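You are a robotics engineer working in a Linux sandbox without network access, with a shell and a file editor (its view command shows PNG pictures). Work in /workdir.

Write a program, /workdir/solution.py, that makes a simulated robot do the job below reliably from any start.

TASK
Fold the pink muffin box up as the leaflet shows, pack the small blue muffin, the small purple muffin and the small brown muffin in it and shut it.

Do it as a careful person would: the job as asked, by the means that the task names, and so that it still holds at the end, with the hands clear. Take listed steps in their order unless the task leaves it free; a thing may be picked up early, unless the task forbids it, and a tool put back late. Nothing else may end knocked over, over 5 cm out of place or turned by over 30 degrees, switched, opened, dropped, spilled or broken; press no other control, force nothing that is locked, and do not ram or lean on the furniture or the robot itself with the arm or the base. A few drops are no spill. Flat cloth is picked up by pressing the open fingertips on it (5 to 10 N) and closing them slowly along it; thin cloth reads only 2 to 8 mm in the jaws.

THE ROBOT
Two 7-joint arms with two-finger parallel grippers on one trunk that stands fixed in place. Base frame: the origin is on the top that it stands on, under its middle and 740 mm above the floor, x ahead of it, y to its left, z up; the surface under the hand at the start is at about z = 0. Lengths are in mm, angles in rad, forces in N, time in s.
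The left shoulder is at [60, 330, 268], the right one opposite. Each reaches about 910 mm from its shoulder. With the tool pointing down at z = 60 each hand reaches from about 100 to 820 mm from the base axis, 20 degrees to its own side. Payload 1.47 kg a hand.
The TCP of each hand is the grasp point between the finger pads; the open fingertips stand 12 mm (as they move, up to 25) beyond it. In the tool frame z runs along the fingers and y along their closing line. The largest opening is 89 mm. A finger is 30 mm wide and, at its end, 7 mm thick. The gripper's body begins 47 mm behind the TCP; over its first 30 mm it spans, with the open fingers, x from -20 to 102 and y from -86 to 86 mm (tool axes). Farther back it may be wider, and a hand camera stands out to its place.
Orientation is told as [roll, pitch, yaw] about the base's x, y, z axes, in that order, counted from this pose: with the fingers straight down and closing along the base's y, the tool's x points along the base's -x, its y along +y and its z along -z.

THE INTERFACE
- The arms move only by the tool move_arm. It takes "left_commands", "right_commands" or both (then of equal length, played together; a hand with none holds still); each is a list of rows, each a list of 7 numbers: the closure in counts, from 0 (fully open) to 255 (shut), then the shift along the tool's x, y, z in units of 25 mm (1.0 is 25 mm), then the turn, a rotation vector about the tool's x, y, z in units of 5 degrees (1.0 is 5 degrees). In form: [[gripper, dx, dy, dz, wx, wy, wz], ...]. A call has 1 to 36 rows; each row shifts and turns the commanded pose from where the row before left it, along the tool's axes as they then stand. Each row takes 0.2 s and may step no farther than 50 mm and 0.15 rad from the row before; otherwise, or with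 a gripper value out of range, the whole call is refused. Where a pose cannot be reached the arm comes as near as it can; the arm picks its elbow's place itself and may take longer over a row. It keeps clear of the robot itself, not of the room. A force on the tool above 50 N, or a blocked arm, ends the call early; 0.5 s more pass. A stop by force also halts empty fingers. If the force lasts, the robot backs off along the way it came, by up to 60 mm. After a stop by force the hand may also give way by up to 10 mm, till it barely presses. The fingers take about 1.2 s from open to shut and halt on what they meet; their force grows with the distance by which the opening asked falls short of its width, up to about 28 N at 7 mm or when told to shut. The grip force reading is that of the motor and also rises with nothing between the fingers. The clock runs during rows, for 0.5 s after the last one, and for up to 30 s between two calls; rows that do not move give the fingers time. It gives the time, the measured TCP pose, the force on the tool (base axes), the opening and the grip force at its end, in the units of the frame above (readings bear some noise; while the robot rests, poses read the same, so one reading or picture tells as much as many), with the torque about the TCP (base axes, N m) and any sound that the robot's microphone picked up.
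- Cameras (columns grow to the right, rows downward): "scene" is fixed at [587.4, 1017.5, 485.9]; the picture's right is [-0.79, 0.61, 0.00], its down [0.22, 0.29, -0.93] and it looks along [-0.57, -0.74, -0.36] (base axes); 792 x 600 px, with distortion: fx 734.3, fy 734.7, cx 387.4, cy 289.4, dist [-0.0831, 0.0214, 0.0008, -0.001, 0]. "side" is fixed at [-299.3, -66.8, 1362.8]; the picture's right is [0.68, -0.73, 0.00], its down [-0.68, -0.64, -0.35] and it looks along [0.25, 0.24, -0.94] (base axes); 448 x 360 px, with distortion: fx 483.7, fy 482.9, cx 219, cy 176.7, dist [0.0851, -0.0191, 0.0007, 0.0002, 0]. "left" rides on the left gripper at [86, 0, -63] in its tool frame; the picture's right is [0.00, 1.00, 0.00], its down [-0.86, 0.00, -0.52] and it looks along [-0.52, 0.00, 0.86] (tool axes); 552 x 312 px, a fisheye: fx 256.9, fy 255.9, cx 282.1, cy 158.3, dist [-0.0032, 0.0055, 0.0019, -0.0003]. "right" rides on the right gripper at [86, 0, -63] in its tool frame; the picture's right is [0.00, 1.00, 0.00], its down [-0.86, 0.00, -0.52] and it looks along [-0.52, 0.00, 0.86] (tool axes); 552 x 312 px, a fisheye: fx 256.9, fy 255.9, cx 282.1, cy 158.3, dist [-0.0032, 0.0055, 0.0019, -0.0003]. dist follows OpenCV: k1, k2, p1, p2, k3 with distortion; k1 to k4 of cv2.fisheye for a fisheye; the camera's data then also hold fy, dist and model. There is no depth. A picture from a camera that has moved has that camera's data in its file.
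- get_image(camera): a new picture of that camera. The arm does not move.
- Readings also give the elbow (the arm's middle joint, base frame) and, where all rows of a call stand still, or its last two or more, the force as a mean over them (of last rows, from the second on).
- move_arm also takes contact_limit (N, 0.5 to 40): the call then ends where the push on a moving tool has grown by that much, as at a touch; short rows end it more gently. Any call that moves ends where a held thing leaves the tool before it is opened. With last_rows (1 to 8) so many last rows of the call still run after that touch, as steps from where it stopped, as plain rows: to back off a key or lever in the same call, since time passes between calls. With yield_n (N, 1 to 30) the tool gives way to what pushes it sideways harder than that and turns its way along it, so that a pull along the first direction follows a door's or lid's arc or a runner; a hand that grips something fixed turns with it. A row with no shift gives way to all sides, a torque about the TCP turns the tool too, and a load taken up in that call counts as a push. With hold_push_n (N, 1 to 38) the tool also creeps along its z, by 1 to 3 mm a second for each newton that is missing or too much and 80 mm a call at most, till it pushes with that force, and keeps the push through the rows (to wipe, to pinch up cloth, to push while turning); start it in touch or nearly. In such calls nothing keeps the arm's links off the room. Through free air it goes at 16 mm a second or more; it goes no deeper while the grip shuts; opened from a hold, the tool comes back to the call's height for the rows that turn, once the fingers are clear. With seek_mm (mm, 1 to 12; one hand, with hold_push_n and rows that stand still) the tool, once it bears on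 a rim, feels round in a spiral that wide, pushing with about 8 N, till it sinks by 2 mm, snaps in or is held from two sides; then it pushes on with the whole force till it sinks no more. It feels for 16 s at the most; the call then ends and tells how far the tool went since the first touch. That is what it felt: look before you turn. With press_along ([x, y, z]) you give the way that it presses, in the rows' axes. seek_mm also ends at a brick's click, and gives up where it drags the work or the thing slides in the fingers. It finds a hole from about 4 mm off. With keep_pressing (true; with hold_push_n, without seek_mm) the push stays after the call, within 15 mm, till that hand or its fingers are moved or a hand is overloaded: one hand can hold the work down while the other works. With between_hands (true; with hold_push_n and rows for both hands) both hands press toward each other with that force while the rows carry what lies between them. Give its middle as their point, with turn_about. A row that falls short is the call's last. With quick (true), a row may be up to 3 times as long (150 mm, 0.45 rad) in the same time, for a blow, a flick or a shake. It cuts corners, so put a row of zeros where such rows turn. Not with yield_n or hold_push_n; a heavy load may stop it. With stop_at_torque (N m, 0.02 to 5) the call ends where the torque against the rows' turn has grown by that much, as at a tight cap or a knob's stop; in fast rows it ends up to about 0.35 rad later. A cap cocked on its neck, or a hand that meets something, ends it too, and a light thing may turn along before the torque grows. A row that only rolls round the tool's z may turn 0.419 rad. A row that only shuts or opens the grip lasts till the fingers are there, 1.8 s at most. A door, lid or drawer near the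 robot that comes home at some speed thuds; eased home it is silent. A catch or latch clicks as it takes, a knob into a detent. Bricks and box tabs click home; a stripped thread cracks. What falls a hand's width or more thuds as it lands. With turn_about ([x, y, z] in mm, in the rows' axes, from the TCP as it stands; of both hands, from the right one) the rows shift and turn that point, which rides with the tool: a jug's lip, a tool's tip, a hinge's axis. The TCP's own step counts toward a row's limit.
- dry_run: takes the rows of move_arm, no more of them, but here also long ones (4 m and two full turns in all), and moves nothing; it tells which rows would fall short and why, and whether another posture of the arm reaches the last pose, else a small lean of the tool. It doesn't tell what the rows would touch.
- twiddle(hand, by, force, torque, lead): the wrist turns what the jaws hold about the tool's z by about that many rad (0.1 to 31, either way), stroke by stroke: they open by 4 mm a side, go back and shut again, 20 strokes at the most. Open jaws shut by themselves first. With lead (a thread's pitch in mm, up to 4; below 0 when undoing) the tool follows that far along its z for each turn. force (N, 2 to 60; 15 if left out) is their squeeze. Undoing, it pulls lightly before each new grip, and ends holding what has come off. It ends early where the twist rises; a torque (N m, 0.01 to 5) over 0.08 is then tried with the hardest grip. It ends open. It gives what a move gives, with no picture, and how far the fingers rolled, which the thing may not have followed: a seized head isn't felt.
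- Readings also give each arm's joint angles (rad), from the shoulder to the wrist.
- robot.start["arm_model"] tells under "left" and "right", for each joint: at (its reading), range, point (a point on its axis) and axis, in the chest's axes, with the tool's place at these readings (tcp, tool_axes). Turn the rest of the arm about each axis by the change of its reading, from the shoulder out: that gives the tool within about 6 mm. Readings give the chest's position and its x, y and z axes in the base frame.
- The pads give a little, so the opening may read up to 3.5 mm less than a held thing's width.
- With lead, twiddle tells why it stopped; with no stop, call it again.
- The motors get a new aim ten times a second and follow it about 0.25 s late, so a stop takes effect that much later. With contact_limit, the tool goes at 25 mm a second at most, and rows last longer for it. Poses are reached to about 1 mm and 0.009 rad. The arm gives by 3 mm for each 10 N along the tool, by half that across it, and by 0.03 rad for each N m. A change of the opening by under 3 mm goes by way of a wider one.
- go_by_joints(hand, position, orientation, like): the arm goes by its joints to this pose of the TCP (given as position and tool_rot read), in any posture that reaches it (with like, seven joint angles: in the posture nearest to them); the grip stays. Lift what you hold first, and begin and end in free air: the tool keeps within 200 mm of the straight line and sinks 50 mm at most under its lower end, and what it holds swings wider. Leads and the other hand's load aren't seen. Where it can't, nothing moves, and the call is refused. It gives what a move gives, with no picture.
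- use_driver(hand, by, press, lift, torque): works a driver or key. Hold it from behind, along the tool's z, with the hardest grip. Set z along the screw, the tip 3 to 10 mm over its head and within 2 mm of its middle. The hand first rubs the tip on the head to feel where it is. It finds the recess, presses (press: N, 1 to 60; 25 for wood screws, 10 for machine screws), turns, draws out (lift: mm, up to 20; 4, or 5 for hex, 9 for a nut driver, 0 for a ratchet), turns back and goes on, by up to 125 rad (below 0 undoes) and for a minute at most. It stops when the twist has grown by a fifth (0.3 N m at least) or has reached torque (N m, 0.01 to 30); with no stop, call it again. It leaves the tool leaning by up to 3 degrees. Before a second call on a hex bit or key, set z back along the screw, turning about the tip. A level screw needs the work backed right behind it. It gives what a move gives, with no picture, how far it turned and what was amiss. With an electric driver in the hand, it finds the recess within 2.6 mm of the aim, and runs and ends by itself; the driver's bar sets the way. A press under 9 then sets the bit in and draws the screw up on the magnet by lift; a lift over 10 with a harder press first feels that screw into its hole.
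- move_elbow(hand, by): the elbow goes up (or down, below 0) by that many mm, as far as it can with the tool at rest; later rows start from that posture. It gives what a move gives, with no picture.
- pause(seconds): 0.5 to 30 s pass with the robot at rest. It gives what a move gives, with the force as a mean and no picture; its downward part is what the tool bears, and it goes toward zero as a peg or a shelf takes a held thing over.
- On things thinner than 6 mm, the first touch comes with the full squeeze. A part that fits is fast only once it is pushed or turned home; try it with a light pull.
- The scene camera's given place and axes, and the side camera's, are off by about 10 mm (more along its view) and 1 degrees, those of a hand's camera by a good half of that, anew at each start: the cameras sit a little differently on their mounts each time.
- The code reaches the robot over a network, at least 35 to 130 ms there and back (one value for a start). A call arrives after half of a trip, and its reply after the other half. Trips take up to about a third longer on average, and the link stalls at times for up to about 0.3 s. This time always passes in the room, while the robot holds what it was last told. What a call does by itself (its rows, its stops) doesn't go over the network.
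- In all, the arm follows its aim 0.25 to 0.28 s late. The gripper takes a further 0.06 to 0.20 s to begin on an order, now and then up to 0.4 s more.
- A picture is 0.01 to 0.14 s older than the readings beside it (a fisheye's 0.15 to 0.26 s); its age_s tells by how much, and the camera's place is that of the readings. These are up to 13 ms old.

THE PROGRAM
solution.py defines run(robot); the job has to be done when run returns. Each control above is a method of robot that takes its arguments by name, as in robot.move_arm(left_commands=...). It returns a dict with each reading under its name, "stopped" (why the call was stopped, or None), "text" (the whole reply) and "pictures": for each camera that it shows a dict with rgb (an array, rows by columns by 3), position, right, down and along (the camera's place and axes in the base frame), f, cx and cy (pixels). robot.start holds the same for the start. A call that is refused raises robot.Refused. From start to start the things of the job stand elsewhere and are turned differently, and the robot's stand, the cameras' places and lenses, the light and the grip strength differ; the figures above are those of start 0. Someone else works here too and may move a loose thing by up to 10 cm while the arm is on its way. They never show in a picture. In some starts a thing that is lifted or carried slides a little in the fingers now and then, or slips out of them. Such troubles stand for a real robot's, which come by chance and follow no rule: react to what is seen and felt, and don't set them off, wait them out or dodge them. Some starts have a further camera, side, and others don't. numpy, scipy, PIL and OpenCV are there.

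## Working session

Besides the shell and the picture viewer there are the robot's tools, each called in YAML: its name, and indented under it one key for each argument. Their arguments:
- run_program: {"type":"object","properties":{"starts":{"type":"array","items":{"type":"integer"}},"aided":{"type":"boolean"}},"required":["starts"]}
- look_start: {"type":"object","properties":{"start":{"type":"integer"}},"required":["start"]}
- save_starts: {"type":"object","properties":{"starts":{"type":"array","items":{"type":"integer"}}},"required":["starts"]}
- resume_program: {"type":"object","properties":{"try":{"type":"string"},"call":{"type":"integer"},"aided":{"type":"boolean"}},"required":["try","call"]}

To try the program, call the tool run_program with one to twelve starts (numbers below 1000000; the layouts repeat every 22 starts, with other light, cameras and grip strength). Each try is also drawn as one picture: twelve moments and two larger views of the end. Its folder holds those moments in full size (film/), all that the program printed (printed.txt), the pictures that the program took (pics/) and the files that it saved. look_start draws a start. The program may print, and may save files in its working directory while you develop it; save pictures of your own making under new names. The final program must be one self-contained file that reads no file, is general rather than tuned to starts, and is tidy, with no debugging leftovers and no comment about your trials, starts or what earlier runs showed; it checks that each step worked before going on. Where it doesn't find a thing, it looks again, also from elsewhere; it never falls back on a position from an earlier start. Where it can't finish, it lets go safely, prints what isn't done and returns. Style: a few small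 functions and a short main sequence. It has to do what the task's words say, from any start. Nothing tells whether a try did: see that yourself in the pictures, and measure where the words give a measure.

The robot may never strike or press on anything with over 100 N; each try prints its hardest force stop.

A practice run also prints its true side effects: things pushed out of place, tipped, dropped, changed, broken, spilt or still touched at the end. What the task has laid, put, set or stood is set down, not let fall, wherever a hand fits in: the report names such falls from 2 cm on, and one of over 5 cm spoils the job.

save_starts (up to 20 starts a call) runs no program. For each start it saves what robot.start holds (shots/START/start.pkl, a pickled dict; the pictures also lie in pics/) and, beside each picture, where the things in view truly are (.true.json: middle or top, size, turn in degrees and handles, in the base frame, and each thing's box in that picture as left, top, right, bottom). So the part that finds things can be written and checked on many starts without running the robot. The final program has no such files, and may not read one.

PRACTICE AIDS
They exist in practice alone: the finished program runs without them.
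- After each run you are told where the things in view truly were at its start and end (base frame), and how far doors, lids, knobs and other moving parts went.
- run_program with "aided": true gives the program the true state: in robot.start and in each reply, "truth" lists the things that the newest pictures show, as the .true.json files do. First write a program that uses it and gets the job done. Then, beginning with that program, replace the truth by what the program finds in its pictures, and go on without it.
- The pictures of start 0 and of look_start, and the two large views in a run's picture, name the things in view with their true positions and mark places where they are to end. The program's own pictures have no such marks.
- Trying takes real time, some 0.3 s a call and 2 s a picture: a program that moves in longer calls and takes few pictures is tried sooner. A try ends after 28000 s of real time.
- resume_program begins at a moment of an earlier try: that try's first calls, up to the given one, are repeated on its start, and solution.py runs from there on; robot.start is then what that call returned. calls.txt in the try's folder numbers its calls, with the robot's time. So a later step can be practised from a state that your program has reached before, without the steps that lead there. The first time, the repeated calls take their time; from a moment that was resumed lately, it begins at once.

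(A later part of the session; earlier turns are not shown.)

run_program:
  starts: [2205,2207,2208,2212,2215,2216,2209,2210,2211,2213,2214,2217]
  aided: true

```text
start 2205: the program ran to its end; ended at 912 s after 478 calls; force stops 0; side effects: none; picture: runs/061_start2205/film.png
truly, at the start (base frame, mm): pink muffin box middle [133.0, -162.0, 2.0], turned 178.0 degrees; small blue muffin middle [69.0, 122.0, 21.0], turned 97.0 degrees; pink muffin box inside top [133.0, -163.0, 3.0], turned 178.0 degrees; small purple muffin middle [156.0, 140.0, 21.0], turned 167.0 degrees; small brown muffin middle [244.0, 142.0, 21.0], turned -123.0 degrees; box leaflet middle [411.0, -202.0, 133.0], turned -91.0 degrees; long platter middle [156.0, 136.0, 6.0], turned -83.0 degrees; folded blue t-shirt middle [292.0, 571.0, 31.0], turned -89.0 degrees
truly, at the end (base frame, mm): pink muffin box middle [228.0, -70.0, 2.0], turned 180.0 degrees; small blue muffin middle [257.0, -46.0, 20.0], turned 116.0 degrees; pink muffin box inside top [228.0, -72.0, 3.0], turned 180.0 degrees; small purple muffin middle [193.0, -46.0, 20.0], turned -174.0 degrees; small brown muffin middle [229.0, -99.0, 20.0], turned 168.0 degrees; box leaflet middle [425.0, -204.0, 133.0], turned -91.0 degrees; pink muffin box lid middle [228.0, -77.0, 51.0], turned to 93.7 degrees (shut 90.0, open 0.0); pink muffin box left back ear middle [275.0, -149.0, 27.0], turned to 89.5 degrees (shut 90.0, open 0.0); pink muffin box left lid wing middle [298.0, -75.0, 31.0], turned to 93.5 degrees (shut 90.0, open 0.0); pink muffin box back wall middle [227.0, -153.0, 27.0], turned to 87.6 degrees (shut 90.0, open 0.0); pink muffin box left side middle [304.0, -71.0, 27.0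], turned to 89.9 degrees (shut 90.0, open 0.0); pink muffin box wall top middle [228.0, 8.0, 53.0], turned to 86.9 degrees (shut 90.0, open 0.0); pink muffin box right back ear middle [179.0, -148.0, 27.0], turned to 89.4 degrees (shut 90.0, open 0.0); pink muffin box right lid wing middle [156.0, -74.0, 31.0], turned to 92.6 degrees (shut 90.0, open 0.0); pink muffin box left front ear middle [275.0, 8.0, 27.0], turned to 89.6 degrees (shut 90.0, open 0.0); pink muffin box right side middle [151.0, -70.0, 27.0], turned to 89.5 degrees (shut 90.0, open 0.0)
truly, parts that move: pink muffin box left side turns from 90 (shut) to 0 (open) degrees: -0 at the start, -0 to 159.6 on the way, 89.9 at the end; pink muffin box left front ear turns from 90 (shut) to 0 (open) degrees: -0 at the start, -73.1 to 170.2 on the way, 89.6 at the end; pink muffin box left back ear turns from 90 (shut) to 0 (open) degrees: 0 at the start, -73.1 to 170.3 on the way, 89.5 at the end; pink muffin box front wall turns from 90 (shut) to 0 (open) degrees: -0 at the start, -0.2 to 90.5 on the way, 89.4 at the end; pink muffin box wall top turns from 90 (shut) to 0 (open) degrees: -0 at the start, -0.3 to 90.1 on the way, 86.9 at the end; pink muffin box back wall turns from 90 (shut) to 0 (open) degrees: -0 at the start, -1.4 to 90.5 on the way, 87.6 at the end; pink muffin box inner wall turns from 90 (shut) to 0 (open) degrees: 0 at the start, 0 to 154.8 on the way, 92.3 at the end; pink muffin box left lid wing turns from 90 (shut) to 0 (open) degrees: 0 at the start, 0 to 171.3 on the way, 93.5 at the end
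The box is folded, packed and shut.

start 2207: the program ran to its end; ended at 964 s after 490 calls; force stops 0; side effects: none; picture: runs/061_start2207/film.png
truly, at the start (base frame, mm): pink muffin box middle [161.0, -194.0, 2.0], turned 180.0 degrees; small blue muffin middle [365.0, 224.0, 21.0], turned -65.0 degrees; pink muffin box inside top [161.0, -195.0, 3.0], turned 180.0 degrees; small purple muffin middle [289.0, 179.0, 21.0], turned 5.0 degrees; small brown muffin middle [205.0, 150.0, 21.0], turned 75.0 degrees; box leaflet middle [403.0, -168.0, 133.0], turned -93.0 degrees; long platter middle [287.0, 183.0, 6.0], turned 115.0 degrees; pink muffin box left front ear middle [263.0, -86.0, 2.0], turned to -0.0 degrees (shut 90.0, open 0.0); pink muffin box left side middle [263.0, -194.0, 2.0], turned to -0.0 degrees (shut 90.0, open 0.0); pink muffin box left back ear middle [263.0, -300.0, 2.0], turned to 0.0 degrees (shut 90.0, open 0.0); pink muffin box front wall middle [161.0, -86.0, 2.0], turned to -0.0 degrees (shut 90.0, open 0.0); folded blue t-shirt middle [292.0, 571.0, 31.0], turned -89.0 degrees; pink muffin box wall top middle [161.0, -58.0, 2.0], turned to -0.0 degrees (shut 90.0, open 0.0); pink muffin box inner wall middle [161.0, -29.0, 2.0], turned to 0.0 degrees (shut 90.0, open 0.0); folded navy t-shirt middle [295.0, 575.0, 10.0], turned -91.0 degrees; pink muffin box back wall middle [161.0, -301.0, 2.0], turned to -0.0 degrees (shut 90.0, open 0.0)
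truly, at the end (base frame, mm): pink muffin box middle [207.0, -40.0, 2.0], turned 179.0 degrees; small blue muffin middle [209.0, -74.0, 20.0], turned -137.0 degrees; pink muffin box inside top [207.0, -42.0, 3.0], turned 179.0 degrees; small purple muffin middle [175.0, -18.0, 20.0], turned 25.0 degrees; small brown muffin middle [237.0, -19.0, 20.0], turned 95.0 degrees; box leaflet middle [410.0, -164.0, 133.0], turned -93.0 degrees; pink muffin box lid middle [207.0, -47.0, 52.0], turned to 93.0 degrees (shut 90.0, open 0.0); pink muffin box left back ear middle [254.0, -119.0, 27.0], turned to 89.8 degrees (shut 90.0, open 0.0); pink muffin box left lid wing middle [278.0, -45.0, 32.0], turned to 93.7 degrees (shut 90.0, open 0.0); pink muffin box left side middle [284.0, -41.0, 27.0], turned to 90.0 degrees (shut 90.0, open 0.0); pink muffin box back wall middle [206.0, -123.0, 27.0], turned to 87.6 degrees (shut 90.0, open 0.0); pink muffin box wall top middle [208.0, 38.0, 53.0], turned to 86.7 degrees (shut 90.0, open 0.0); pink muffin box left front ear middle [255.0, 38.0, 27.0], turned to 89.6 degrees (shut 90.0, open 0.0); pink muffin box right lid wing middle [136.0, -43.0, 32.0], turned to 91.4 degrees (shut 90.0, open 0.0); pink muffin box lid flap middle [208.0, 30.0, 30.0], turned to 86.7 degrees (shut 90.0, open 0.0); pink muffin box inner wall middle [208.0, 35.0, 28.0], turned to 92.5 degrees (shut 90.0, open 0.0)
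truly, parts that move: pink muffin box left front ear turns from 90 (shut) to 0 (open) degrees: -0 at the start, -78.4 to 172 on the way, 89.6 at the end; pink muffin box left side turns from 90 (shut) to 0 (open) degrees: -0 at the start, -0 to 161 on the way, 90 at the end; pink muffin box left back ear turns from 90 (shut) to 0 (open) degrees: 0 at the start, -78.3 to 170.4 on the way, 89.8 at the end; pink muffin box front wall turns from 90 (shut) to 0 (open) degrees: -0 at the start, -0.2 to 90.6 on the way, 89.4 at the end; pink muffin box wall top turns from 90 (shut) to 0 (open) degrees: -0 at the start, -0.3 to 89.6 on the way, 86.7 at the end; pink muffin box inner wall turns from 90 (shut) to 0 (open) degrees: 0 at the start, 0 to 154.8 on the way, 92.5 at the end; pink muffin box back wall turns from 90 (shut) to 0 (open) degrees: -0 at the start, -1.6 to 90.5 on the way, 87.6 at the end; pink muffin box left lid wing turns from 90 (shut) to 0 (open) degrees: 0 at the start, 0 to 172 on the way, 93.7 at the end
The box is folded, packed and shut.

start 2208: the program ran to its end; ended at 898 s after 481 calls; force stops 0; side effects: none; picture: runs/061_start2208/film.png
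truly, at the start (base frame, mm): pink muffin box middle [130.0, -174.0, 2.0], turned -179.0 degrees; small blue muffin middle [192.0, 174.0, 21.0], turned 109.0 degrees; pink muffin box inside top [130.0, -176.0, 3.0], turned -179.0 degrees; small purple muffin middle [273.0, 210.0, 21.0], turned 179.0 degrees; small brown muffin middle [359.0, 231.0, 21.0], turned -111.0 degrees; box leaflet middle [419.0, -168.0, 133.0], turned -85.0 degrees; long platter middle [274.0, 206.0, 6.0], turned -71.0 degrees; pink muffin box left front ear middle [230.0, -65.0, 2.0], turned to -0.0 degrees (shut 90.0, open 0.0); pink muffin box left side middle [232.0, -173.0, 2.0], turned to -0.0 degrees (shut 90.0, open 0.0); folded blue t-shirt middle [292.0, 571.0, 31.0], turned -89.0 degrees; folded navy t-shirt middle [295.0, 575.0, 10.0], turned -91.0 degrees; pink muffin box left back ear middle [233.0, -280.0, 2.0], turned to 0.0 degrees (shut 90.0, open 0.0)
truly, at the end (base frame, mm): pink muffin box middle [222.0, -21.0, 2.0], turned 180.0 degrees; small blue muffin middle [252.0, 0.0, 20.0], turned 128.0 degrees; pink muffin box inside top [222.0, -23.0, 3.0], turned 180.0 degrees; small purple muffin middle [187.0, 2.0, 20.0], turned -162.0 degrees; small brown muffin middle [223.0, -53.0, 20.0], turned 177.0 degrees; box leaflet middle [434.0, -164.0, 133.0], turned -85.0 degrees; pink muffin box lid middle [222.0, -28.0, 52.0], turned to 92.8 degrees (shut 90.0, open 0.0); pink muffin box left back ear middle [270.0, -100.0, 27.0], turned to 89.5 degrees (shut 90.0, open 0.0); pink muffin box back wall middle [222.0, -104.0, 27.0], turned to 87.5 degrees (shut 90.0, open 0.0); pink muffin box left lid wing middle [293.0, -26.0, 32.0], turned to 93.4 degrees (shut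 90.0, open 0.0); pink muffin box left side middle [299.0, -22.0, 27.0], turned to 90.0 degrees (shut 90.0, open 0.0); pink muffin box right back ear middle [174.0, -100.0, 27.0], turned to 89.4 degrees (shut 90.0, open 0.0); pink muffin box wall top middle [223.0, 57.0, 53.0], turned to 86.8 degrees (shut 90.0, open 0.0); pink muffin box right lid wing middle [151.0, -25.0, 32.0], turned to 92.1 degrees (shut 90.0, open 0.0); pink muffin box right side middle [146.0, -21.0, 27.0], turned to 89.4 degrees (shut 90.0, open 0.0); pink muffin box lid flap middle [223.0, 49.0, 31.0], turned to 86.9 degrees (shut 90.0, open 0.0)
truly, parts that move: pink muffin box left front ear turns from 90 (shut) to 0 (open) degrees: -0 at the start, -73.2 to 169.2 on the way, 89.6 at the end; pink muffin box left side turns from 90 (shut) to 0 (open) degrees: -0 at the start, -0 to 159.6 on the way, 90 at the end; pink muffin box left back ear turns from 90 (shut) to 0 (open) degrees: 0 at the start, -73.2 to 169.6 on the way, 89.5 at the end; pink muffin box front wall turns from 90 (shut) to 0 (open) degrees: -0 at the start, -0.2 to 90.5 on the way, 89.4 at the end; pink muffin box wall top turns from 90 (shut) to 0 (open) degrees: -0 at the start, -0.3 to 89.7 on the way, 86.8 at the end; pink muffin box inner wall turns from 90 (shut) to 0 (open) degrees: 0 at the start, 0 to 154.7 on the way, 92.4 at the end; pink muffin box back wall turns from 90 (shut) to 0 (open) degrees: -0 at the start, -1.5 to 90.5 on the way, 87.5 at the end; pink muffin box right front ear turns from 90 (shut) to 0 (open) degrees: -0 at the start, -75.2 to 169.7 on the way, 89.6 at the end
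The box is folded, packed and shut.

start 2212: the program ran to its end; ended at 1020 s after 516 calls; force stops 0; side effects: none; picture: runs/061_start2212/film.png
truly, at the start (base frame, mm): pink muffin box middle [170.0, -159.0, 2.0], turned 169.0 degrees; small blue muffin middle [365.0, 186.0, 21.0], turned -72.0 degrees; pink muffin box inside top [170.0, -161.0, 3.0], turned 169.0 degrees; small purple muffin middle [284.0, 152.0, 21.0], turned -2.0 degrees; small brown muffin middle [197.0, 133.0, 21.0], turned 68.0 degrees; box leaflet middle [418.0, -223.0, 133.0], turned -100.0 degrees; long platter middle [282.0, 156.0, 6.0], turned 108.0 degrees; pink muffin box left side middle [270.0, -179.0, 2.0], turned to -0.0 degrees (shut 90.0, open 0.0); pink muffin box left back ear middle [249.0, -284.0, 2.0], turned to 0.0 degrees (shut 90.0, open 0.0); pink muffin box left front ear middle [291.0, -74.0, 2.0], turned to -0.0 degrees (shut 90.0, open 0.0); pink muffin box left lid wing middle [218.0, -386.0, 2.0], turned to 0.0 degrees (shut 90.0, open 0.0); pink muffin box front wall middle [191.0, -54.0, 2.0], turned to -0.0 degrees (shut 90.0, open 0.0); pink muffin box back wall middle [149.0, -265.0, 2.0], turned to -0.0 degrees (shut 90.0, open 0.0); pink muffin box wall top middle [197.0, -26.0, 2.0], turned to -0.0 degrees (shut 90.0, open 0.0); pink muffin box inner wall middle [202.0, 2.0, 2.0], turned to 0.0 degrees (shut 90.0, open 0.0); pink muffin box lid middle [129.0, -365.0, 2.0], turned to 0.0 degrees (shut 90.0, open 0.0)
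truly, at the end (base frame, mm): pink muffin box middle [204.0, -81.0, 2.0], turned 179.0 degrees; small blue muffin middle [207.0, -112.0, 20.0], turned -150.0 degrees; pink muffin box inside top [204.0, -83.0, 3.0], turned 179.0 degrees; small purple muffin middle [171.0, -54.0, 20.0], turned 16.0 degrees; small brown muffin middle [234.0, -58.0, 20.0], turned 86.0 degrees; box leaflet middle [430.0, -237.0, 133.0], turned -100.0 degrees; pink muffin box lid middle [204.0, -88.0, 50.0], turned to 94.2 degrees (shut 90.0, open 0.0); pink muffin box left back ear middle [251.0, -160.0, 27.0], turned to 89.5 degrees (shut 90.0, open 0.0); pink muffin box left lid wing middle [274.0, -86.0, 30.0], turned to 94.6 degrees (shut 90.0, open 0.0); pink muffin box left side middle [280.0, -82.0, 27.0], turned to 90.0 degrees (shut 90.0, open 0.0); pink muffin box back wall middle [203.0, -164.0, 27.0], turned to 87.7 degrees (shut 90.0, open 0.0); pink muffin box wall top middle [205.0, -3.0, 53.0], turned to 86.8 degrees (shut 90.0, open 0.0); pink muffin box right back ear middle [155.0, -159.0, 27.0], turned to 89.7 degrees (shut 90.0, open 0.0); pink muffin box left front ear middle [252.0, -3.0, 27.0], turned to 89.6 degrees (shut 90.0, open 0.0); pink muffin box inner wall middle [204.0, -6.0, 28.0], turned to 92.4 degrees (shut 90.0, open 0.0); pink muffin box front wall middle [205.0, 1.0, 27.0], turned to 89.4 degrees (shut 90.0, open 0.0)
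truly, parts that move: pink muffin box left side turns from 90 (shut) to 0 (open) degrees: -0 at the start, -0 to 161.1 on the way, 90 at the end; pink muffin box left back ear turns from 90 (shut) to 0 (open) degrees: 0 at the start, -78.8 to 172 on the way, 89.5 at the end; pink muffin box left front ear turns from 90 (shut) to 0 (open) degrees: -0 at the start, -78.9 to 172 on the way, 89.6 at the end; pink muffin box left lid wing turns from 90 (shut) to 0 (open) degrees: 0 at the start, 0 to 171.9 on the way, 94.6 at the end; pink muffin box front wall turns from 90 (shut) to 0 (open) degrees: -0 at the start, -0.2 to 90.6 on the way, 89.4 at the end; pink muffin box back wall turns from 90 (shut) to 0 (open) degrees: -0 at the start, -1.4 to 90.6 on the way, 87.7 at the end; pink muffin box wall top turns from 90 (shut) to 0 (open) degrees: -0 at the start, -0.8 to 89.9 on the way, 86.8 at the end; pink muffin box inner wall turns from 90 (shut) to 0 (open) degrees: 0 at the start, 0 to 154.8 on the way, 92.4 at the end
Again: no muffin is between the fingers
The box is folded, packed and shut.

start 2215: the program ran to its end; ended at 934 s after 486 calls; force stops 0; side effects: none; picture: runs/061_start2215/film.png
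truly, at the start (base frame, mm): pink muffin box middle [144.0, -157.0, 2.0], turned 177.0 degrees; small blue muffin middle [239.0, 170.0, 21.0], turned 163.0 degrees; pink muffin box inside top [144.0, -159.0, 3.0], turned 177.0 degrees; small purple muffin middle [256.0, 257.0, 21.0], turned -127.0 degrees; small brown muffin middle [289.0, 339.0, 21.0], turned -57.0 degrees; box leaflet middle [408.0, -190.0, 133.0], turned -91.0 degrees; long platter middle [260.0, 256.0, 6.0], turned -17.0 degrees; pink muffin box left front ear middle [252.0, -55.0, 2.0], turned to -0.0 degrees (shut 90.0, open 0.0); pink muffin box left side middle [247.0, -162.0, 2.0], turned to -0.0 degrees (shut 90.0, open 0.0); pink muffin box left back ear middle [241.0, -269.0, 2.0], turned to 0.0 degrees (shut 90.0, open 0.0); pink muffin box front wall middle [150.0, -50.0, 2.0], turned to -0.0 degrees (shut 90.0, open 0.0); pink muffin box wall top middle [151.0, -21.0, 2.0], turned to -0.0 degrees (shut 90.0, open 0.0); pink muffin box inner wall middle [153.0, 7.0, 2.0], turned to 0.0 degrees (shut 90.0, open 0.0)
truly, at the end (base frame, mm): pink muffin box middle [214.0, -28.0, 2.0], turned 178.0 degrees; small blue muffin middle [211.0, -61.0, 20.0], turned 92.0 degrees; pink muffin box inside top [214.0, -30.0, 3.0], turned 178.0 degrees; small purple muffin middle [247.0, -8.0, 20.0], turned -109.0 degrees; small brown muffin middle [183.0, -4.0, 20.0], turned -61.0 degrees; box leaflet middle [416.0, -190.0, 133.0], turned -93.0 degrees; pink muffin box lid middle [214.0, -36.0, 52.0], turned to 93.1 degrees (shut 90.0, open 0.0); pink muffin box left back ear middle [259.0, -109.0, 27.0], turned to 89.5 degrees (shut 90.0, open 0.0); pink muffin box left lid wing middle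 [285.0, -35.0, 32.0], turned to 93.2 degrees (shut 90.0, open 0.0); pink muffin box back wall middle [211.0, -111.0, 27.0], turned to 87.6 degrees (shut 90.0, open 0.0); pink muffin box left side middle [290.0, -31.0, 27.0], turned to 89.9 degrees (shut 90.0, open 0.0); pink muffin box right back ear middle [163.0, -105.0, 27.0], turned to 89.5 degrees (shut 90.0, open 0.0); pink muffin box wall top middle [217.0, 50.0, 53.0], turned to 86.1 degrees (shut 90.0, open 0.0); pink muffin box right lid wing middle [143.0, -30.0, 32.0], turned to 92.1 degrees (shut 90.0, open 0.0); long platter middle [260.0, 256.0, 6.0], turned -17.0 degrees; pink muffin box left front ear middle [264.0, 48.0, 27.0], turned to 89.6 degrees (shut 90.0, open 0.0)
truly, parts that move: pink muffin box left front ear turns from 90 (shut) to 0 (open) degrees: -0 at the start, -73.3 to 169.9 on the way, 89.6 at the end; pink muffin box left side turns from 90 (shut) to 0 (open) degrees: -0 at the start, -0 to 159.7 on the way, 89.9 at the end; pink muffin box left back ear turns from 90 (shut) to 0 (open) degrees: 0 at the start, -73.3 to 169.7 on the way, 89.5 at the end; pink muffin box front wall turns from 90 (shut) to 0 (open) degrees: -0 at the start, -0.2 to 90.5 on the way, 89.5 at the end; pink muffin box wall top turns from 90 (shut) to 0 (open) degrees: -0 at the start, -0.8 to 89.7 on the way, 86.1 at the end; pink muffin box inner wall turns from 90 (shut) to 0 (open) degrees: 0 at the start, 0 to 154.8 on the way, 93 at the end; pink muffin box back wall turns from 90 (shut) to 0 (open) degrees: -0 at the start, -1.4 to 90.5 on the way, 87.6 at the end; pink muffin box right front ear turns from 90 (shut) to 0 (open) degrees: -0 at the start, -74.6 to 171.9 on the way, 89.6 at the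 end
The box is folded, packed and shut.

start 2216: the program ran to its end; ended at 927 s after 492 calls; force stops 0; side effects: none; picture: runs/061_start2216/film.png
truly, at the start (base frame, mm): pink muffin box middle [122.0, -170.0, 2.0], turned 166.0 degrees; small blue muffin middle [221.0, 131.0, 21.0], turned -175.0 degrees; pink muffin box inside top [122.0, -172.0, 3.0], turned 166.0 degrees; small purple muffin middle [206.0, 219.0, 21.0], turned -105.0 degrees; small brown muffin middle [206.0, 307.0, 21.0], turned -35.0 degrees; box leaflet middle [388.0, -193.0, 133.0], turned -85.0 degrees; pink muffin box left front ear middle [248.0, -92.0, 2.0], turned to -0.0 degrees (shut 90.0, open 0.0); long platter middle [210.0, 219.0, 6.0], turned 5.0 degrees; pink muffin box left side middle [221.0, -196.0, 2.0], turned to -0.0 degrees (shut 90.0, open 0.0); pink muffin box wall top middle [156.0, -38.0, 2.0], turned to -0.0 degrees (shut 90.0, open 0.0); pink muffin box front wall middle [149.0, -66.0, 2.0], turned to -0.0 degrees (shut 90.0, open 0.0); pink muffin box inner wall middle [164.0, -11.0, 2.0], turned to 0.0 degrees (shut 90.0, open 0.0); pink muffin box left back ear middle [194.0, -299.0, 2.0], turned to 0.0 degrees (shut 90.0, open 0.0); folded blue t-shirt middle [292.0, 571.0, 31.0], turned -89.0 degrees; folded navy t-shirt middle [295.0, 575.0, 10.0], turned -91.0 degrees
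truly, at the end (base frame, mm): pink muffin box middle [177.0, -63.0, 2.0], turned 180.0 degrees; small blue muffin middle [176.0, -94.0, 20.0], turned 114.0 degrees; pink muffin box inside top [177.0, -65.0, 3.0], turned 180.0 degrees; small purple muffin middle [144.0, -39.0, 20.0], turned -69.0 degrees; small brown muffin middle [206.0, -40.0, 20.0], turned -26.0 degrees; box leaflet middle [389.0, -196.0, 133.0], turned -84.0 degrees; pink muffin box left back ear middle [224.0, -142.0, 27.0], turned to 89.5 degrees (shut 90.0, open 0.0); pink muffin box lid middle [177.0, -70.0, 50.0], turned to 94.0 degrees (shut 90.0, open 0.0); pink muffin box left lid wing middle [248.0, -68.0, 31.0], turned to 92.8 degrees (shut 90.0, open 0.0); pink muffin box left side middle [253.0, -63.0, 27.0], turned to 90.4 degrees (shut 90.0, open 0.0); pink muffin box back wall middle [176.0, -146.0, 27.0], turned to 87.6 degrees (shut 90.0, open 0.0); pink muffin box wall top middle [177.0, 16.0, 53.0], turned to 86.4 degrees (shut 90.0, open 0.0); pink muffin box right back ear middle [128.0, -141.0, 27.0], turned to 89.6 degrees (shut 90.0, open 0.0); pink muffin box left front ear middle [224.0, 15.0, 27.0], turned to 89.6 degrees (shut 90.0, open 0.0); pink muffin box lid flap middle [177.0, 7.0, 27.0], turned to 85.7 degrees (shut 90.0, open 0.0); pink muffin box inner wall middle [177.0, 12.0, 28.0], turned to 92.8 degrees (shut 90.0, open 0.0)
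truly, parts that move: pink muffin box left front ear turns from 90 (shut) to 0 (open) degrees: -0 at the start, -77 to 171.7 on the way, 89.6 at the end; pink muffin box left side turns from 90 (shut) to 0 (open) degrees: -0 at the start, -0 to 160.6 on the way, 90.4 at the end; pink muffin box wall top turns from 90 (shut) to 0 (open) degrees: -0 at the start, -0.3 to 89.5 on the way, 86.4 at the end; pink muffin box front wall turns from 90 (shut) to 0 (open) degrees: -0 at the start, -0.2 to 90.6 on the way, 89.4 at the end; pink muffin box inner wall turns from 90 (shut) to 0 (open) degrees: 0 at the start, 0 to 154.8 on the way, 92.8 at the end; pink muffin box left back ear turns from 90 (shut) to 0 (open) degrees: 0 at the start, -76.9 to 169.2 on the way, 89.5 at the end; pink muffin box right front ear turns from 90 (shut) to 0 (open) degrees: -0 at the start, -77.2 to 172 on the way, 89.6 at the end; pink muffin box back wall turns from 90 (shut) to 0 (open) degrees: -0 at the start, -1.4 to 90.5 on the way, 87.6 at the end
The box is folded, packed and shut.

start 2209: the program ran to its end; ended at 915 s after 478 calls; force stops 0; side effects: none; picture: runs/061_start2209/film.png
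truly, at the start (base frame, mm): pink muffin box middle [138.0, 141.0, 2.0], turned 174.0 degrees; small blue muffin middle [52.0, 567.0, 21.0], turned 79.0 degrees; pink muffin box inside top [138.0, 139.0, 3.0], turned 174.0 degrees; small purple muffin middle [139.0, 557.0, 21.0], turned 149.0 degrees; small brown muffin middle [224.0, 533.0, 21.0], turned -141.0 degrees; box leaflet middle [416.0, 230.0, 133.0], turned -96.0 degrees; long platter middle [139.0, 553.0, 6.0], turned -101.0 degrees; folded blue t-shirt middle [292.0, 871.0, 31.0], turned -89.0 degrees; folded navy t-shirt middle [295.0, 875.0, 10.0], turned -91.0 degrees; pink muffin box left back ear middle [228.0, 24.0, 2.0], turned to 0.0 degrees (shut 90.0, open 0.0); pink muffin box left side middle [240.0, 130.0, 2.0], turned to -0.0 degrees (shut 90.0, open 0.0); pink muffin box left lid wing middle [206.0, -80.0, 2.0], turned to 0.0 degrees (shut 90.0, open 0.0); pink muffin box left front ear middle [251.0, 237.0, 2.0], turned to -0.0 degrees (shut 90.0, open 0.0)
truly, at the end (base frame, mm): pink muffin box middle [207.0, 196.0, 2.0], turned 178.0 degrees; small blue muffin middle [240.0, 214.0, 20.0], turned -14.0 degrees; pink muffin box inside top [207.0, 194.0, 3.0], turned 178.0 degrees; small purple muffin middle [174.0, 219.0, 20.0], turned 76.0 degrees; box leaflet middle [417.0, 206.0, 133.0], turned -94.0 degrees; pink muffin box lid middle [207.0, 189.0, 51.0], turned to 93.7 degrees (shut 90.0, open 0.0); pink muffin box left lid wing middle [278.0, 190.0, 31.0], turned to 93.9 degrees (shut 90.0, open 0.0); pink muffin box left back ear middle [253.0, 116.0, 27.0], turned to 89.7 degrees (shut 90.0, open 0.0); pink muffin box left side middle [284.0, 194.0, 27.0], turned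 to 90.1 degrees (shut 90.0, open 0.0); pink muffin box back wall middle [205.0, 113.0, 27.0], turned to 87.7 degrees (shut 90.0, open 0.0); pink muffin box wall top middle [210.0, 274.0, 53.0], turned to 86.1 degrees (shut 90.0, open 0.0); pink muffin box left front ear middle [257.0, 273.0, 27.0], turned to 89.6 degrees (shut 90.0, open 0.0); pink muffin box lid flap middle [209.0, 266.0, 28.0], turned to 86.0 degrees (shut 90.0, open 0.0); pink muffin box inner wall middle [210.0, 271.0, 28.0], turned to 93.1 degrees (shut 90.0, open 0.0); pink muffin box right lid wing middle [136.0, 194.0, 31.0], turned to 92.9 degrees (shut 90.0, open 0.0); pink muffin box front wall middle [210.0, 278.0, 27.0], turned to 89.5 degrees (shut 90.0, open 0.0)
truly, parts that move: pink muffin box left back ear turns from 90 (shut) to 0 (open) degrees: 0 at the start, -76.9 to 168.5 on the way, 89.7 at the end; pink muffin box left side turns from 90 (shut) to 0 (open) degrees: -0 at the start, -0 to 160.7 on the way, 90.1 at the end; pink muffin box left lid wing turns from 90 (shut) to 0 (open) degrees: 0 at the start, 0 to 171.7 on the way, 93.9 at the end; pink muffin box left front ear turns from 90 (shut) to 0 (open) degrees: -0 at the start, -77 to 170.9 on the way, 89.6 at the end; pink muffin box inner wall turns from 90 (shut) to 0 (open) degrees: 0 at the start, 0 to 154.9 on the way, 93.1 at the end; pink muffin box wall top turns from 90 (shut) to 0 (open) degrees: -0 at the start, -0.8 to 89.2 on the way, 86.1 at the end; pink muffin box front wall turns from 90 (shut) to 0 (open) degrees: -0 at the start, -0.2 to 90.6 on the way, 89.5 at the end; pink muffin box back wall turns from 90 (shut) to 0 (open) degrees: -0 at the start, -0.6 to 90.5 on the way, 87.7 at the end
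The box is folded, packed and shut.

start 2210: the program ran to its end; ended at 896 s after 475 calls; force stops 0; side effects: none; picture: runs/061_start2210/film.png
truly, at the start (base frame, mm): pink muffin box middle [123.0, 125.0, 2.0], turned -180.0 degrees; small blue muffin middle [216.0, 472.0, 21.0], turned -133.0 degrees; pink muffin box inside top [123.0, 123.0, 3.0], turned -180.0 degrees; small purple muffin middle [147.0, 527.0, 21.0], turned -63.0 degrees; small brown muffin middle [88.0, 593.0, 21.0], turned 7.0 degrees; box leaflet middle [384.0, 133.0, 133.0], turned -91.0 degrees; pink muffin box left back ear middle [225.0, 18.0, 2.0], turned to 0.0 degrees (shut 90.0, open 0.0); pink muffin box left side middle [225.0, 125.0, 2.0], turned to -0.0 degrees (shut 90.0, open 0.0); long platter middle [149.0, 529.0, 6.0], turned 47.0 degrees; folded blue t-shirt middle [292.0, 871.0, 31.0], turned -89.0 degrees; pink muffin box left lid wing middle [215.0, -88.0, 2.0], turned to 0.0 degrees (shut 90.0, open 0.0); folded navy t-shirt middle [295.0, 875.0, 10.0], turned -91.0 degrees; pink muffin box left front ear middle [225.0, 232.0, 2.0], turned to -0.0 degrees (shut 90.0, open 0.0); pink muffin box back wall middle [123.0, 18.0, 2.0], turned to -0.0 degrees (shut 90.0, open 0.0)
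truly, at the end (base frame, mm): pink muffin box middle [194.0, 190.0, 2.0], turned 180.0 degrees; small blue muffin middle [224.0, 212.0, 20.0], turned -176.0 degrees; pink muffin box inside top [194.0, 189.0, 3.0], turned 180.0 degrees; small brown muffin middle [197.0, 158.0, 20.0], turned -168.0 degrees; box leaflet middle [391.0, 127.0, 133.0], turned -91.0 degrees; pink muffin box left back ear middle [242.0, 112.0, 27.0], turned to 89.5 degrees (shut 90.0, open 0.0); pink muffin box lid middle [194.0, 183.0, 50.0], turned to 94.4 degrees (shut 90.0, open 0.0); pink muffin box left lid wing middle [265.0, 185.0, 30.0], turned to 92.0 degrees (shut 90.0, open 0.0); pink muffin box back wall middle [193.0, 108.0, 27.0], turned to 87.7 degrees (shut 90.0, open 0.0); pink muffin box left side middle [270.0, 190.0, 27.0], turned to 89.8 degrees (shut 90.0, open 0.0); pink muffin box wall top middle [194.0, 269.0, 53.0], turned to 86.1 degrees (shut 90.0, open 0.0); pink muffin box left front ear middle [241.0, 268.0, 27.0], turned to 89.6 degrees (shut 90.0, open 0.0); pink muffin box right lid wing middle [122.0, 186.0, 30.0], turned to 90.7 degrees (shut 90.0, open 0.0); pink muffin box inner wall middle [194.0, 265.0, 28.0], turned to 93.1 degrees (shut 90.0, open 0.0); pink muffin box right side middle [117.0, 190.0, 27.0], turned to 90.2 degrees (shut 90.0, open 0.0); pink muffin box front wall middle [194.0, 272.0, 27.0], turned to 89.5 degrees (shut 90.0, open 0.0)
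truly, parts that move: pink muffin box left back ear turns from 90 (shut) to 0 (open) degrees: 0 at the start, -73.6 to 169.1 on the way, 89.5 at the end; pink muffin box left side turns from 90 (shut) to 0 (open) degrees: -0 at the start, -0 to 159.7 on the way, 89.8 at the end; pink muffin box left lid wing turns from 90 (shut) to 0 (open) degrees: 0 at the start, 0 to 169.7 on the way, 92 at the end; pink muffin box left front ear turns from 90 (shut) to 0 (open) degrees: -0 at the start, -73.7 to 170.7 on the way, 89.6 at the end; pink muffin box back wall turns from 90 (shut) to 0 (open) degrees: -0 at the start, -0.8 to 90.5 on the way, 87.7 at the end; pink muffin box inner wall turns from 90 (shut) to 0 (open) degrees: 0 at the start, 0 to 154.8 on the way, 93.1 at the end; pink muffin box wall top turns from 90 (shut) to 0 (open) degrees: -0 at the start, -0.8 to 89.4 on the way, 86.1 at the end; pink muffin box lid turns from 90 (shut) to 0 (open) degrees: 0 at the start, -0.7 to 94.4 on the way, 94.4 at the end
The box is folded, packed and shut.

start 2211: the program ran to its end; ended at 889 s after 451 calls; force stops 0; side effects: none; picture: runs/061_start2211/film.png
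truly, at the start (base frame, mm): pink muffin box middle [169.0, 106.0, 2.0], turned -174.0 degrees; small blue muffin middle [245.0, 535.0, 21.0], turned -98.0 degrees; pink muffin box inside top [169.0, 105.0, 3.0], turned -174.0 degrees; small purple muffin middle [157.0, 540.0, 21.0], turned -28.0 degrees; small brown muffin middle [71.0, 560.0, 21.0], turned 42.0 degrees; box leaflet middle [428.0, 69.0, 133.0], turned -81.0 degrees; pink muffin box left back ear middle [282.0, 12.0, 2.0], turned to 0.0 degrees (shut 90.0, open 0.0); long platter middle [158.0, 544.0, 6.0], turned 82.0 degrees; pink muffin box left lid wing middle [284.0, -94.0, 2.0], turned to 0.0 degrees (shut 90.0, open 0.0); folded blue t-shirt middle [292.0, 871.0, 31.0], turned -89.0 degrees; pink muffin box left side middle [270.0, 118.0, 2.0], turned to -0.0 degrees (shut 90.0, open 0.0); folded navy t-shirt middle [295.0, 875.0, 10.0], turned -91.0 degrees; pink muffin box back wall middle [181.0, 0.0, 2.0], turned to -0.0 degrees (shut 90.0, open 0.0); pink muffin box left front ear middle [258.0, 225.0, 2.0], turned to -0.0 degrees (shut 90.0, open 0.0); pink muffin box lid middle [192.0, -101.0, 2.0], turned to 0.0 degrees (shut 90.0, open 0.0)
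truly, at the end (base frame, mm): pink muffin box middle [213.0, 196.0, 2.0], turned -180.0 degrees; pink muffin box inside top [213.0, 194.0, 3.0], turned -180.0 degrees; small brown muffin middle [242.0, 218.0, 20.0], turned -45.0 degrees; box leaflet middle [437.0, 73.0, 133.0], turned -81.0 degrees; pink muffin box left back ear middle [261.0, 117.0, 27.0], turned to 89.5 degrees (shut 90.0, open 0.0); pink muffin box back wall middle [213.0, 113.0, 27.0], turned to 87.7 degrees (shut 90.0, open 0.0); pink muffin box lid middle [213.0, 189.0, 49.0], turned to 94.7 degrees (shut 90.0, open 0.0); pink muffin box right back ear middle [165.0, 117.0, 27.0], turned to 89.5 degrees (shut 90.0, open 0.0); pink muffin box left lid wing middle [284.0, 191.0, 29.0], turned to 93.6 degrees (shut 90.0, open 0.0); pink muffin box left side middle [290.0, 196.0, 27.0], turned to 90.2 degrees (shut 90.0, open 0.0); pink muffin box right lid wing middle [143.0, 191.0, 30.0], turned to 95.9 degrees (shut 90.0, open 0.0); pink muffin box wall top middle [213.0, 274.0, 53.0], turned to 86.6 degrees (shut 90.0, open 0.0); pink muffin box right side middle [137.0, 196.0, 27.0], turned to 90.2 degrees (shut 90.0, open 0.0); pink muffin box left front ear middle [260.0, 274.0, 27.0], turned to 89.6 degrees (shut 90.0, open 0.0); pink muffin box lid flap middle [213.0, 266.0, 25.0], turned to 85.0 degrees (shut 90.0, open 0.0); pink muffin box inner wall middle [213.0, 270.0, 28.0], turned to 92.6 degrees (shut 90.0, open 0.0)
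truly, parts that move: pink muffin box left back ear turns from 90 (shut) to 0 (open) degrees: 0 at the start, -73.7 to 169.6 on the way, 89.5 at the end; pink muffin box left lid wing turns from 90 (shut) to 0 (open) degrees: 0 at the start, 0 to 171.5 on the way, 93.6 at the end; pink muffin box left side turns from 90 (shut) to 0 (open) degrees: -0 at the start, -0 to 159.7 on the way, 90.2 at the end; pink muffin box back wall turns from 90 (shut) to 0 (open) degrees: -0 at the start, -0.9 to 90.5 on the way, 87.7 at the end; pink muffin box left front ear turns from 90 (shut) to 0 (open) degrees: -0 at the start, -73.7 to 171.7 on the way, 89.6 at the end; pink muffin box lid turns from 90 (shut) to 0 (open) degrees: 0 at the start, -0.8 to 94.7 on the way, 94.7 at the end; pink muffin box inner wall turns from 90 (shut) to 0 (open) degrees: 0 at the start, 0 to 154.8 on the way, 92.6 at the end; pink muffin box wall top turns from 90 (shut) to 0 (open) degrees: -0 at the start, -0.4 to 90 on the way, 86.6 at the end
The box is folded, packed and shut.

start 2213: the program ran to its end; ended at 862 s after 451 calls; force stops 0; side effects: none; picture: runs/061_start2213/film.png
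truly, at the start (base frame, mm): pink muffin box middle [144.0, 139.0, 2.0], turned 172.0 degrees; small blue muffin middle [68.0, 481.0, 21.0], turned 110.0 degrees; pink muffin box inside top [144.0, 137.0, 3.0], turned 172.0 degrees; small purple muffin middle [148.0, 519.0, 21.0], turned -180.0 degrees; small brown muffin middle [233.0, 542.0, 21.0], turned -110.0 degrees; box leaflet middle [384.0, 42.0, 133.0], turned -89.0 degrees; pink muffin box left side middle [245.0, 124.0, 2.0], turned to -0.0 degrees (shut 90.0, open 0.0); pink muffin box left back ear middle [230.0, 19.0, 2.0], turned to 0.0 degrees (shut 90.0, open 0.0); pink muffin box left front ear middle [261.0, 231.0, 2.0], turned to -0.0 degrees (shut 90.0, open 0.0); pink muffin box left lid wing middle [204.0, -85.0, 2.0], turned to 0.0 degrees (shut 90.0, open 0.0); folded blue t-shirt middle [292.0, 871.0, 31.0], turned -89.0 degrees; long platter middle [149.0, 516.0, 6.0], turned -70.0 degrees; pink muffin box back wall middle [129.0, 33.0, 2.0], turned to -0.0 degrees (shut 90.0, open 0.0); folded navy t-shirt middle [295.0, 875.0, 10.0], turned -91.0 degrees; pink muffin box front wall middle [160.0, 245.0, 2.0], turned to -0.0 degrees (shut 90.0, open 0.0); pink muffin box wall top middle [164.0, 274.0, 2.0], turned to -0.0 degrees (shut 90.0, open 0.0)
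truly, at the end (base frame, mm): pink muffin box middle [193.0, 193.0, 2.0], turned 179.0 degrees; small blue muffin middle [225.0, 217.0, 20.0], turned 23.0 degrees; pink muffin box inside top [193.0, 191.0, 3.0], turned 179.0 degrees; box leaflet middle [389.0, 45.0, 133.0], turned -89.0 degrees; pink muffin box left back ear middle [239.0, 113.0, 27.0], turned to 89.5 degrees (shut 90.0, open 0.0); pink muffin box back wall middle [191.0, 110.0, 27.0], turned to 87.6 degrees (shut 90.0, open 0.0); pink muffin box lid middle [193.0, 186.0, 50.0], turned to 94.2 degrees (shut 90.0, open 0.0); pink muffin box left lid wing middle [264.0, 187.0, 30.0], turned to 92.9 degrees (shut 90.0, open 0.0); pink muffin box left side middle [270.0, 191.0, 27.0], turned to 89.8 degrees (shut 90.0, open 0.0); pink muffin box right lid wing middle [121.0, 190.0, 30.0], turned to 90.2 degrees (shut 90.0, open 0.0); pink muffin box wall top middle [195.0, 271.0, 53.0], turned to 87.4 degrees (shut 90.0, open 0.0); pink muffin box right side middle [117.0, 194.0, 27.0], turned to 90.0 degrees (shut 90.0, open 0.0); pink muffin box left front ear middle [242.0, 270.0, 27.0], turned to 89.6 degrees (shut 90.0, open 0.0); pink muffin box lid flap middle [195.0, 263.0, 26.0], turned to 85.5 degrees (shut 90.0, open 0.0); pink muffin box inner wall middle [195.0, 267.0, 28.0], turned to 91.8 degrees (shut 90.0, open 0.0); pink muffin box front wall middle [195.0, 274.0, 27.0], turned to 89.4 degrees (shut 90.0, open 0.0)
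truly, parts that move: pink muffin box left side turns from 90 (shut) to 0 (open) degrees: -0 at the start, -0 to 159.7 on the way, 89.8 at the end; pink muffin box left back ear turns from 90 (shut) to 0 (open) degrees: 0 at the start, -73.5 to 171.4 on the way, 89.5 at the end; pink muffin box left front ear turns from 90 (shut) to 0 (open) degrees: -0 at the start, -73.6 to 169.6 on the way, 89.6 at the end; pink muffin box left lid wing turns from 90 (shut) to 0 (open) degrees: 0 at the start, 0 to 172 on the way, 92.9 at the end; pink muffin box back wall turns from 90 (shut) to 0 (open) degrees: -0 at the start, -2.7 to 90.5 on the way, 87.6 at the end; pink muffin box front wall turns from 90 (shut) to 0 (open) degrees: -0 at the start, -0.2 to 90.6 on the way, 89.4 at the end; pink muffin box wall top turns from 90 (shut) to 0 (open) degrees: -0 at the start, -0.6 to 90.4 on the way, 87.4 at the end; pink muffin box inner wall turns from 90 (shut) to 0 (open) degrees: 0 at the start, 0 to 154.8 on the way, 91.8 at the end
The box is folded, packed and shut.

start 2214: the program ran to its end; ended at 882 s after 463 calls; force stops 0; side effects: none; picture: runs/061_start2214/film.png
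truly, at the start (base frame, mm): pink muffin box middle [159.0, 117.0, 2.0], turned 171.0 degrees; small blue muffin middle [58.0, 506.0, 21.0], turned 119.0 degrees; pink muffin box inside top [159.0, 116.0, 3.0], turned 171.0 degrees; small purple muffin middle [131.0, 556.0, 21.0], turned -171.0 degrees; small brown muffin middle [212.0, 592.0, 21.0], turned -101.0 degrees; box leaflet middle [429.0, 196.0, 133.0], turned -91.0 degrees; pink muffin box left side middle [260.0, 101.0, 2.0], turned to -0.0 degrees (shut 90.0, open 0.0); pink muffin box left front ear middle [277.0, 207.0, 2.0], turned to -0.0 degrees (shut 90.0, open 0.0); pink muffin box left back ear middle [242.0, -5.0, 2.0], turned to 0.0 degrees (shut 90.0, open 0.0); long platter middle [133.0, 553.0, 6.0], turned -61.0 degrees; folded blue t-shirt middle [292.0, 871.0, 31.0], turned -89.0 degrees; folded navy t-shirt middle [295.0, 875.0, 10.0], turned -91.0 degrees; pink muffin box front wall middle [177.0, 223.0, 2.0], turned to -0.0 degrees (shut 90.0, open 0.0); pink muffin box left lid wing middle [215.0, -107.0, 2.0], turned to 0.0 degrees (shut 90.0, open 0.0); pink muffin box wall top middle [181.0, 252.0, 2.0], turned to -0.0 degrees (shut 90.0, open 0.0); pink muffin box back wall middle [141.0, 11.0, 2.0], turned to -0.0 degrees (shut 90.0, open 0.0)
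truly, at the end (base frame, mm): pink muffin box middle [238.0, 209.0, 2.0], turned 179.0 degrees; small blue muffin middle [269.0, 233.0, 20.0], turned 27.0 degrees; pink muffin box inside top [238.0, 207.0, 3.0], turned 179.0 degrees; small purple muffin middle [203.0, 233.0, 20.0], turned 115.0 degrees; small brown muffin middle [237.0, 181.0, 20.0], turned 107.0 degrees; pink muffin box lid middle [238.0, 202.0, 50.0], turned to 94.3 degrees (shut 90.0, open 0.0); box leaflet middle [435.0, 201.0, 133.0], turned -90.0 degrees; pink muffin box left back ear middle [285.0, 130.0, 27.0], turned to 89.5 degrees (shut 90.0, open 0.0); pink muffin box left lid wing middle [309.0, 203.0, 30.0], turned to 93.1 degrees (shut 90.0, open 0.0); pink muffin box back wall middle [237.0, 127.0, 27.0], turned to 87.7 degrees (shut 90.0, open 0.0); pink muffin box left side middle [315.0, 208.0, 27.0], turned to 89.9 degrees (shut 90.0, open 0.0); pink muffin box wall top middle [240.0, 288.0, 53.0], turned to 87.1 degrees (shut 90.0, open 0.0); pink muffin box right lid wing middle [167.0, 206.0, 30.0], turned to 93.5 degrees (shut 90.0, open 0.0); pink muffin box right side middle [162.0, 211.0, 27.0], turned to 89.6 degrees (shut 90.0, open 0.0); pink muffin box left front ear middle [287.0, 287.0, 27.0], turned to 89.6 degrees (shut 90.0, open 0.0); pink muffin box lid flap middle [240.0, 279.0, 26.0], turned to 85.4 degrees (shut 90.0, open 0.0)
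truly, parts that move: pink muffin box left side turns from 90 (shut) to 0 (open) degrees: -0 at the start, -0 to 159.6 on the way, 89.9 at the end; pink muffin box left front ear turns from 90 (shut) to 0 (open) degrees: -0 at the start, -73.2 to 170.8 on the way, 89.6 at the end; pink muffin box left back ear turns from 90 (shut) to 0 (open) degrees: 0 at the start, -73.2 to 169.4 on the way, 89.5 at the end; pink muffin box front wall turns from 90 (shut) to 0 (open) degrees: -0 at the start, -0.2 to 90.6 on the way, 89.4 at the end; pink muffin box left lid wing turns from 90 (shut) to 0 (open) degrees: 0 at the start, 0 to 171.3 on the way, 93.1 at the end; pink muffin box wall top turns from 90 (shut) to 0 (open) degrees: -0 at the start, -0.8 to 90.3 on the way, 87.1 at the end; pink muffin box back wall turns from 90 (shut) to 0 (open) degrees: -0 at the start, -1.3 to 90.5 on the way, 87.7 at the end; pink muffin box inner wall turns from 90 (shut) to 0 (open) degrees: 0 at the start, 0 to 154.8 on the way, 92.1 at the end
The box is folded, packed and shut.

start 2217: the program ran to its end; ended at 916 s after 478 calls; force stops 0; side effects: none; picture: runs/061_start2217/film.png
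truly, at the start (base frame, mm): pink muffin box middle [132.0, 124.0, 2.0], turned 174.0 degrees; small blue muffin middle [258.0, 522.0, 21.0], turned -86.0 degrees; pink muffin box inside top [132.0, 122.0, 3.0], turned 174.0 degrees; small purple muffin middle [171.0, 508.0, 21.0], turned -16.0 degrees; small brown muffin middle [83.0, 509.0, 21.0], turned 54.0 degrees; box leaflet middle [386.0, 157.0, 133.0], turned -89.0 degrees; pink muffin box left side middle [233.0, 113.0, 2.0], turned to -0.0 degrees (shut 90.0, open 0.0); pink muffin box left back ear middle [221.0, 7.0, 2.0], turned to 0.0 degrees (shut 90.0, open 0.0); pink muffin box left front ear middle [245.0, 220.0, 2.0], turned to -0.0 degrees (shut 90.0, open 0.0); pink muffin box left lid wing middle [200.0, -97.0, 2.0], turned to 0.0 degrees (shut 90.0, open 0.0); pink muffin box back wall middle [120.0, 17.0, 2.0], turned to -0.0 degrees (shut 90.0, open 0.0); folded blue t-shirt middle [292.0, 871.0, 31.0], turned -89.0 degrees; pink muffin box lid middle [109.0, -84.0, 2.0], turned to 0.0 degrees (shut 90.0, open 0.0); pink muffin box front wall middle [144.0, 231.0, 2.0], turned to -0.0 degrees (shut 90.0, open 0.0); long platter middle [171.0, 512.0, 6.0], turned 94.0 degrees; pink muffin box wall top middle [147.0, 259.0, 2.0], turned to -0.0 degrees (shut 90.0, open 0.0)
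truly, at the end (base frame, mm): pink muffin box middle [199.0, 197.0, 2.0], turned 178.0 degrees; small blue muffin middle [201.0, 168.0, 20.0], turned 138.0 degrees; pink muffin box inside top [199.0, 195.0, 3.0], turned 178.0 degrees; small purple muffin middle [171.0, 223.0, 20.0], turned -101.0 degrees; small brown muffin middle [228.0, 220.0, 20.0], turned -33.0 degrees; box leaflet middle [399.0, 155.0, 133.0], turned -88.0 degrees; pink muffin box lid middle [199.0, 190.0, 50.0], turned to 93.9 degrees (shut 90.0, open 0.0); pink muffin box left back ear middle [245.0, 117.0, 27.0], turned to 89.5 degrees (shut 90.0, open 0.0); pink muffin box left lid wing middle [271.0, 191.0, 31.0], turned to 89.9 degrees (shut 90.0, open 0.0); pink muffin box left side middle [276.0, 195.0, 27.0], turned to 90.2 degrees (shut 90.0, open 0.0); pink muffin box back wall middle [197.0, 114.0, 27.0], turned to 87.6 degrees (shut 90.0, open 0.0); pink muffin box right back ear middle [149.0, 120.0, 27.0], turned to 89.4 degrees (shut 90.0, open 0.0); pink muffin box wall top middle [201.0, 276.0, 53.0], turned to 86.9 degrees (shut 90.0, open 0.0); pink muffin box left front ear middle [249.0, 274.0, 27.0], turned to 89.6 degrees (shut 90.0, open 0.0); pink muffin box right lid wing middle [129.0, 195.0, 31.0], turned to 94.4 degrees (shut 90.0, open 0.0); pink muffin box lid flap middle [201.0, 267.0, 27.0], turned to 85.8 degrees (shut 90.0, open 0.0)
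truly, parts that move: pink muffin box left side turns from 90 (shut) to 0 (open) degrees: -0 at the start, -0 to 159.8 on the way, 90.2 at the end; pink muffin box left back ear turns from 90 (shut) to 0 (open) degrees: 0 at the start, -73.8 to 169.6 on the way, 89.5 at the end; pink muffin box left front ear turns from 90 (shut) to 0 (open) degrees: -0 at the start, -73.8 to 169.9 on the way, 89.6 at the end; pink muffin box left lid wing turns from 90 (shut) to 0 (open) degrees: 0 at the start, 0 to 167.5 on the way, 89.9 at the end; pink muffin box back wall turns from 90 (shut) to 0 (open) degrees: -0 at the start, -1.3 to 90.5 on the way, 87.6 at the end; pink muffin box lid turns from 90 (shut) to 0 (open) degrees: 0 at the start, -0.6 to 93.9 on the way, 93.9 at the end; pink muffin box front wall turns from 90 (shut) to 0 (open) degrees: -0 at the start, -0.2 to 90.5 on the way, 89.4 at the end; pink muffin box wall top turns from 90 (shut) to 0 (open) degrees: -0 at the start, -0.9 to 90.3 on the way, 86.9 at the end
The box is folded, packed and shut.
```

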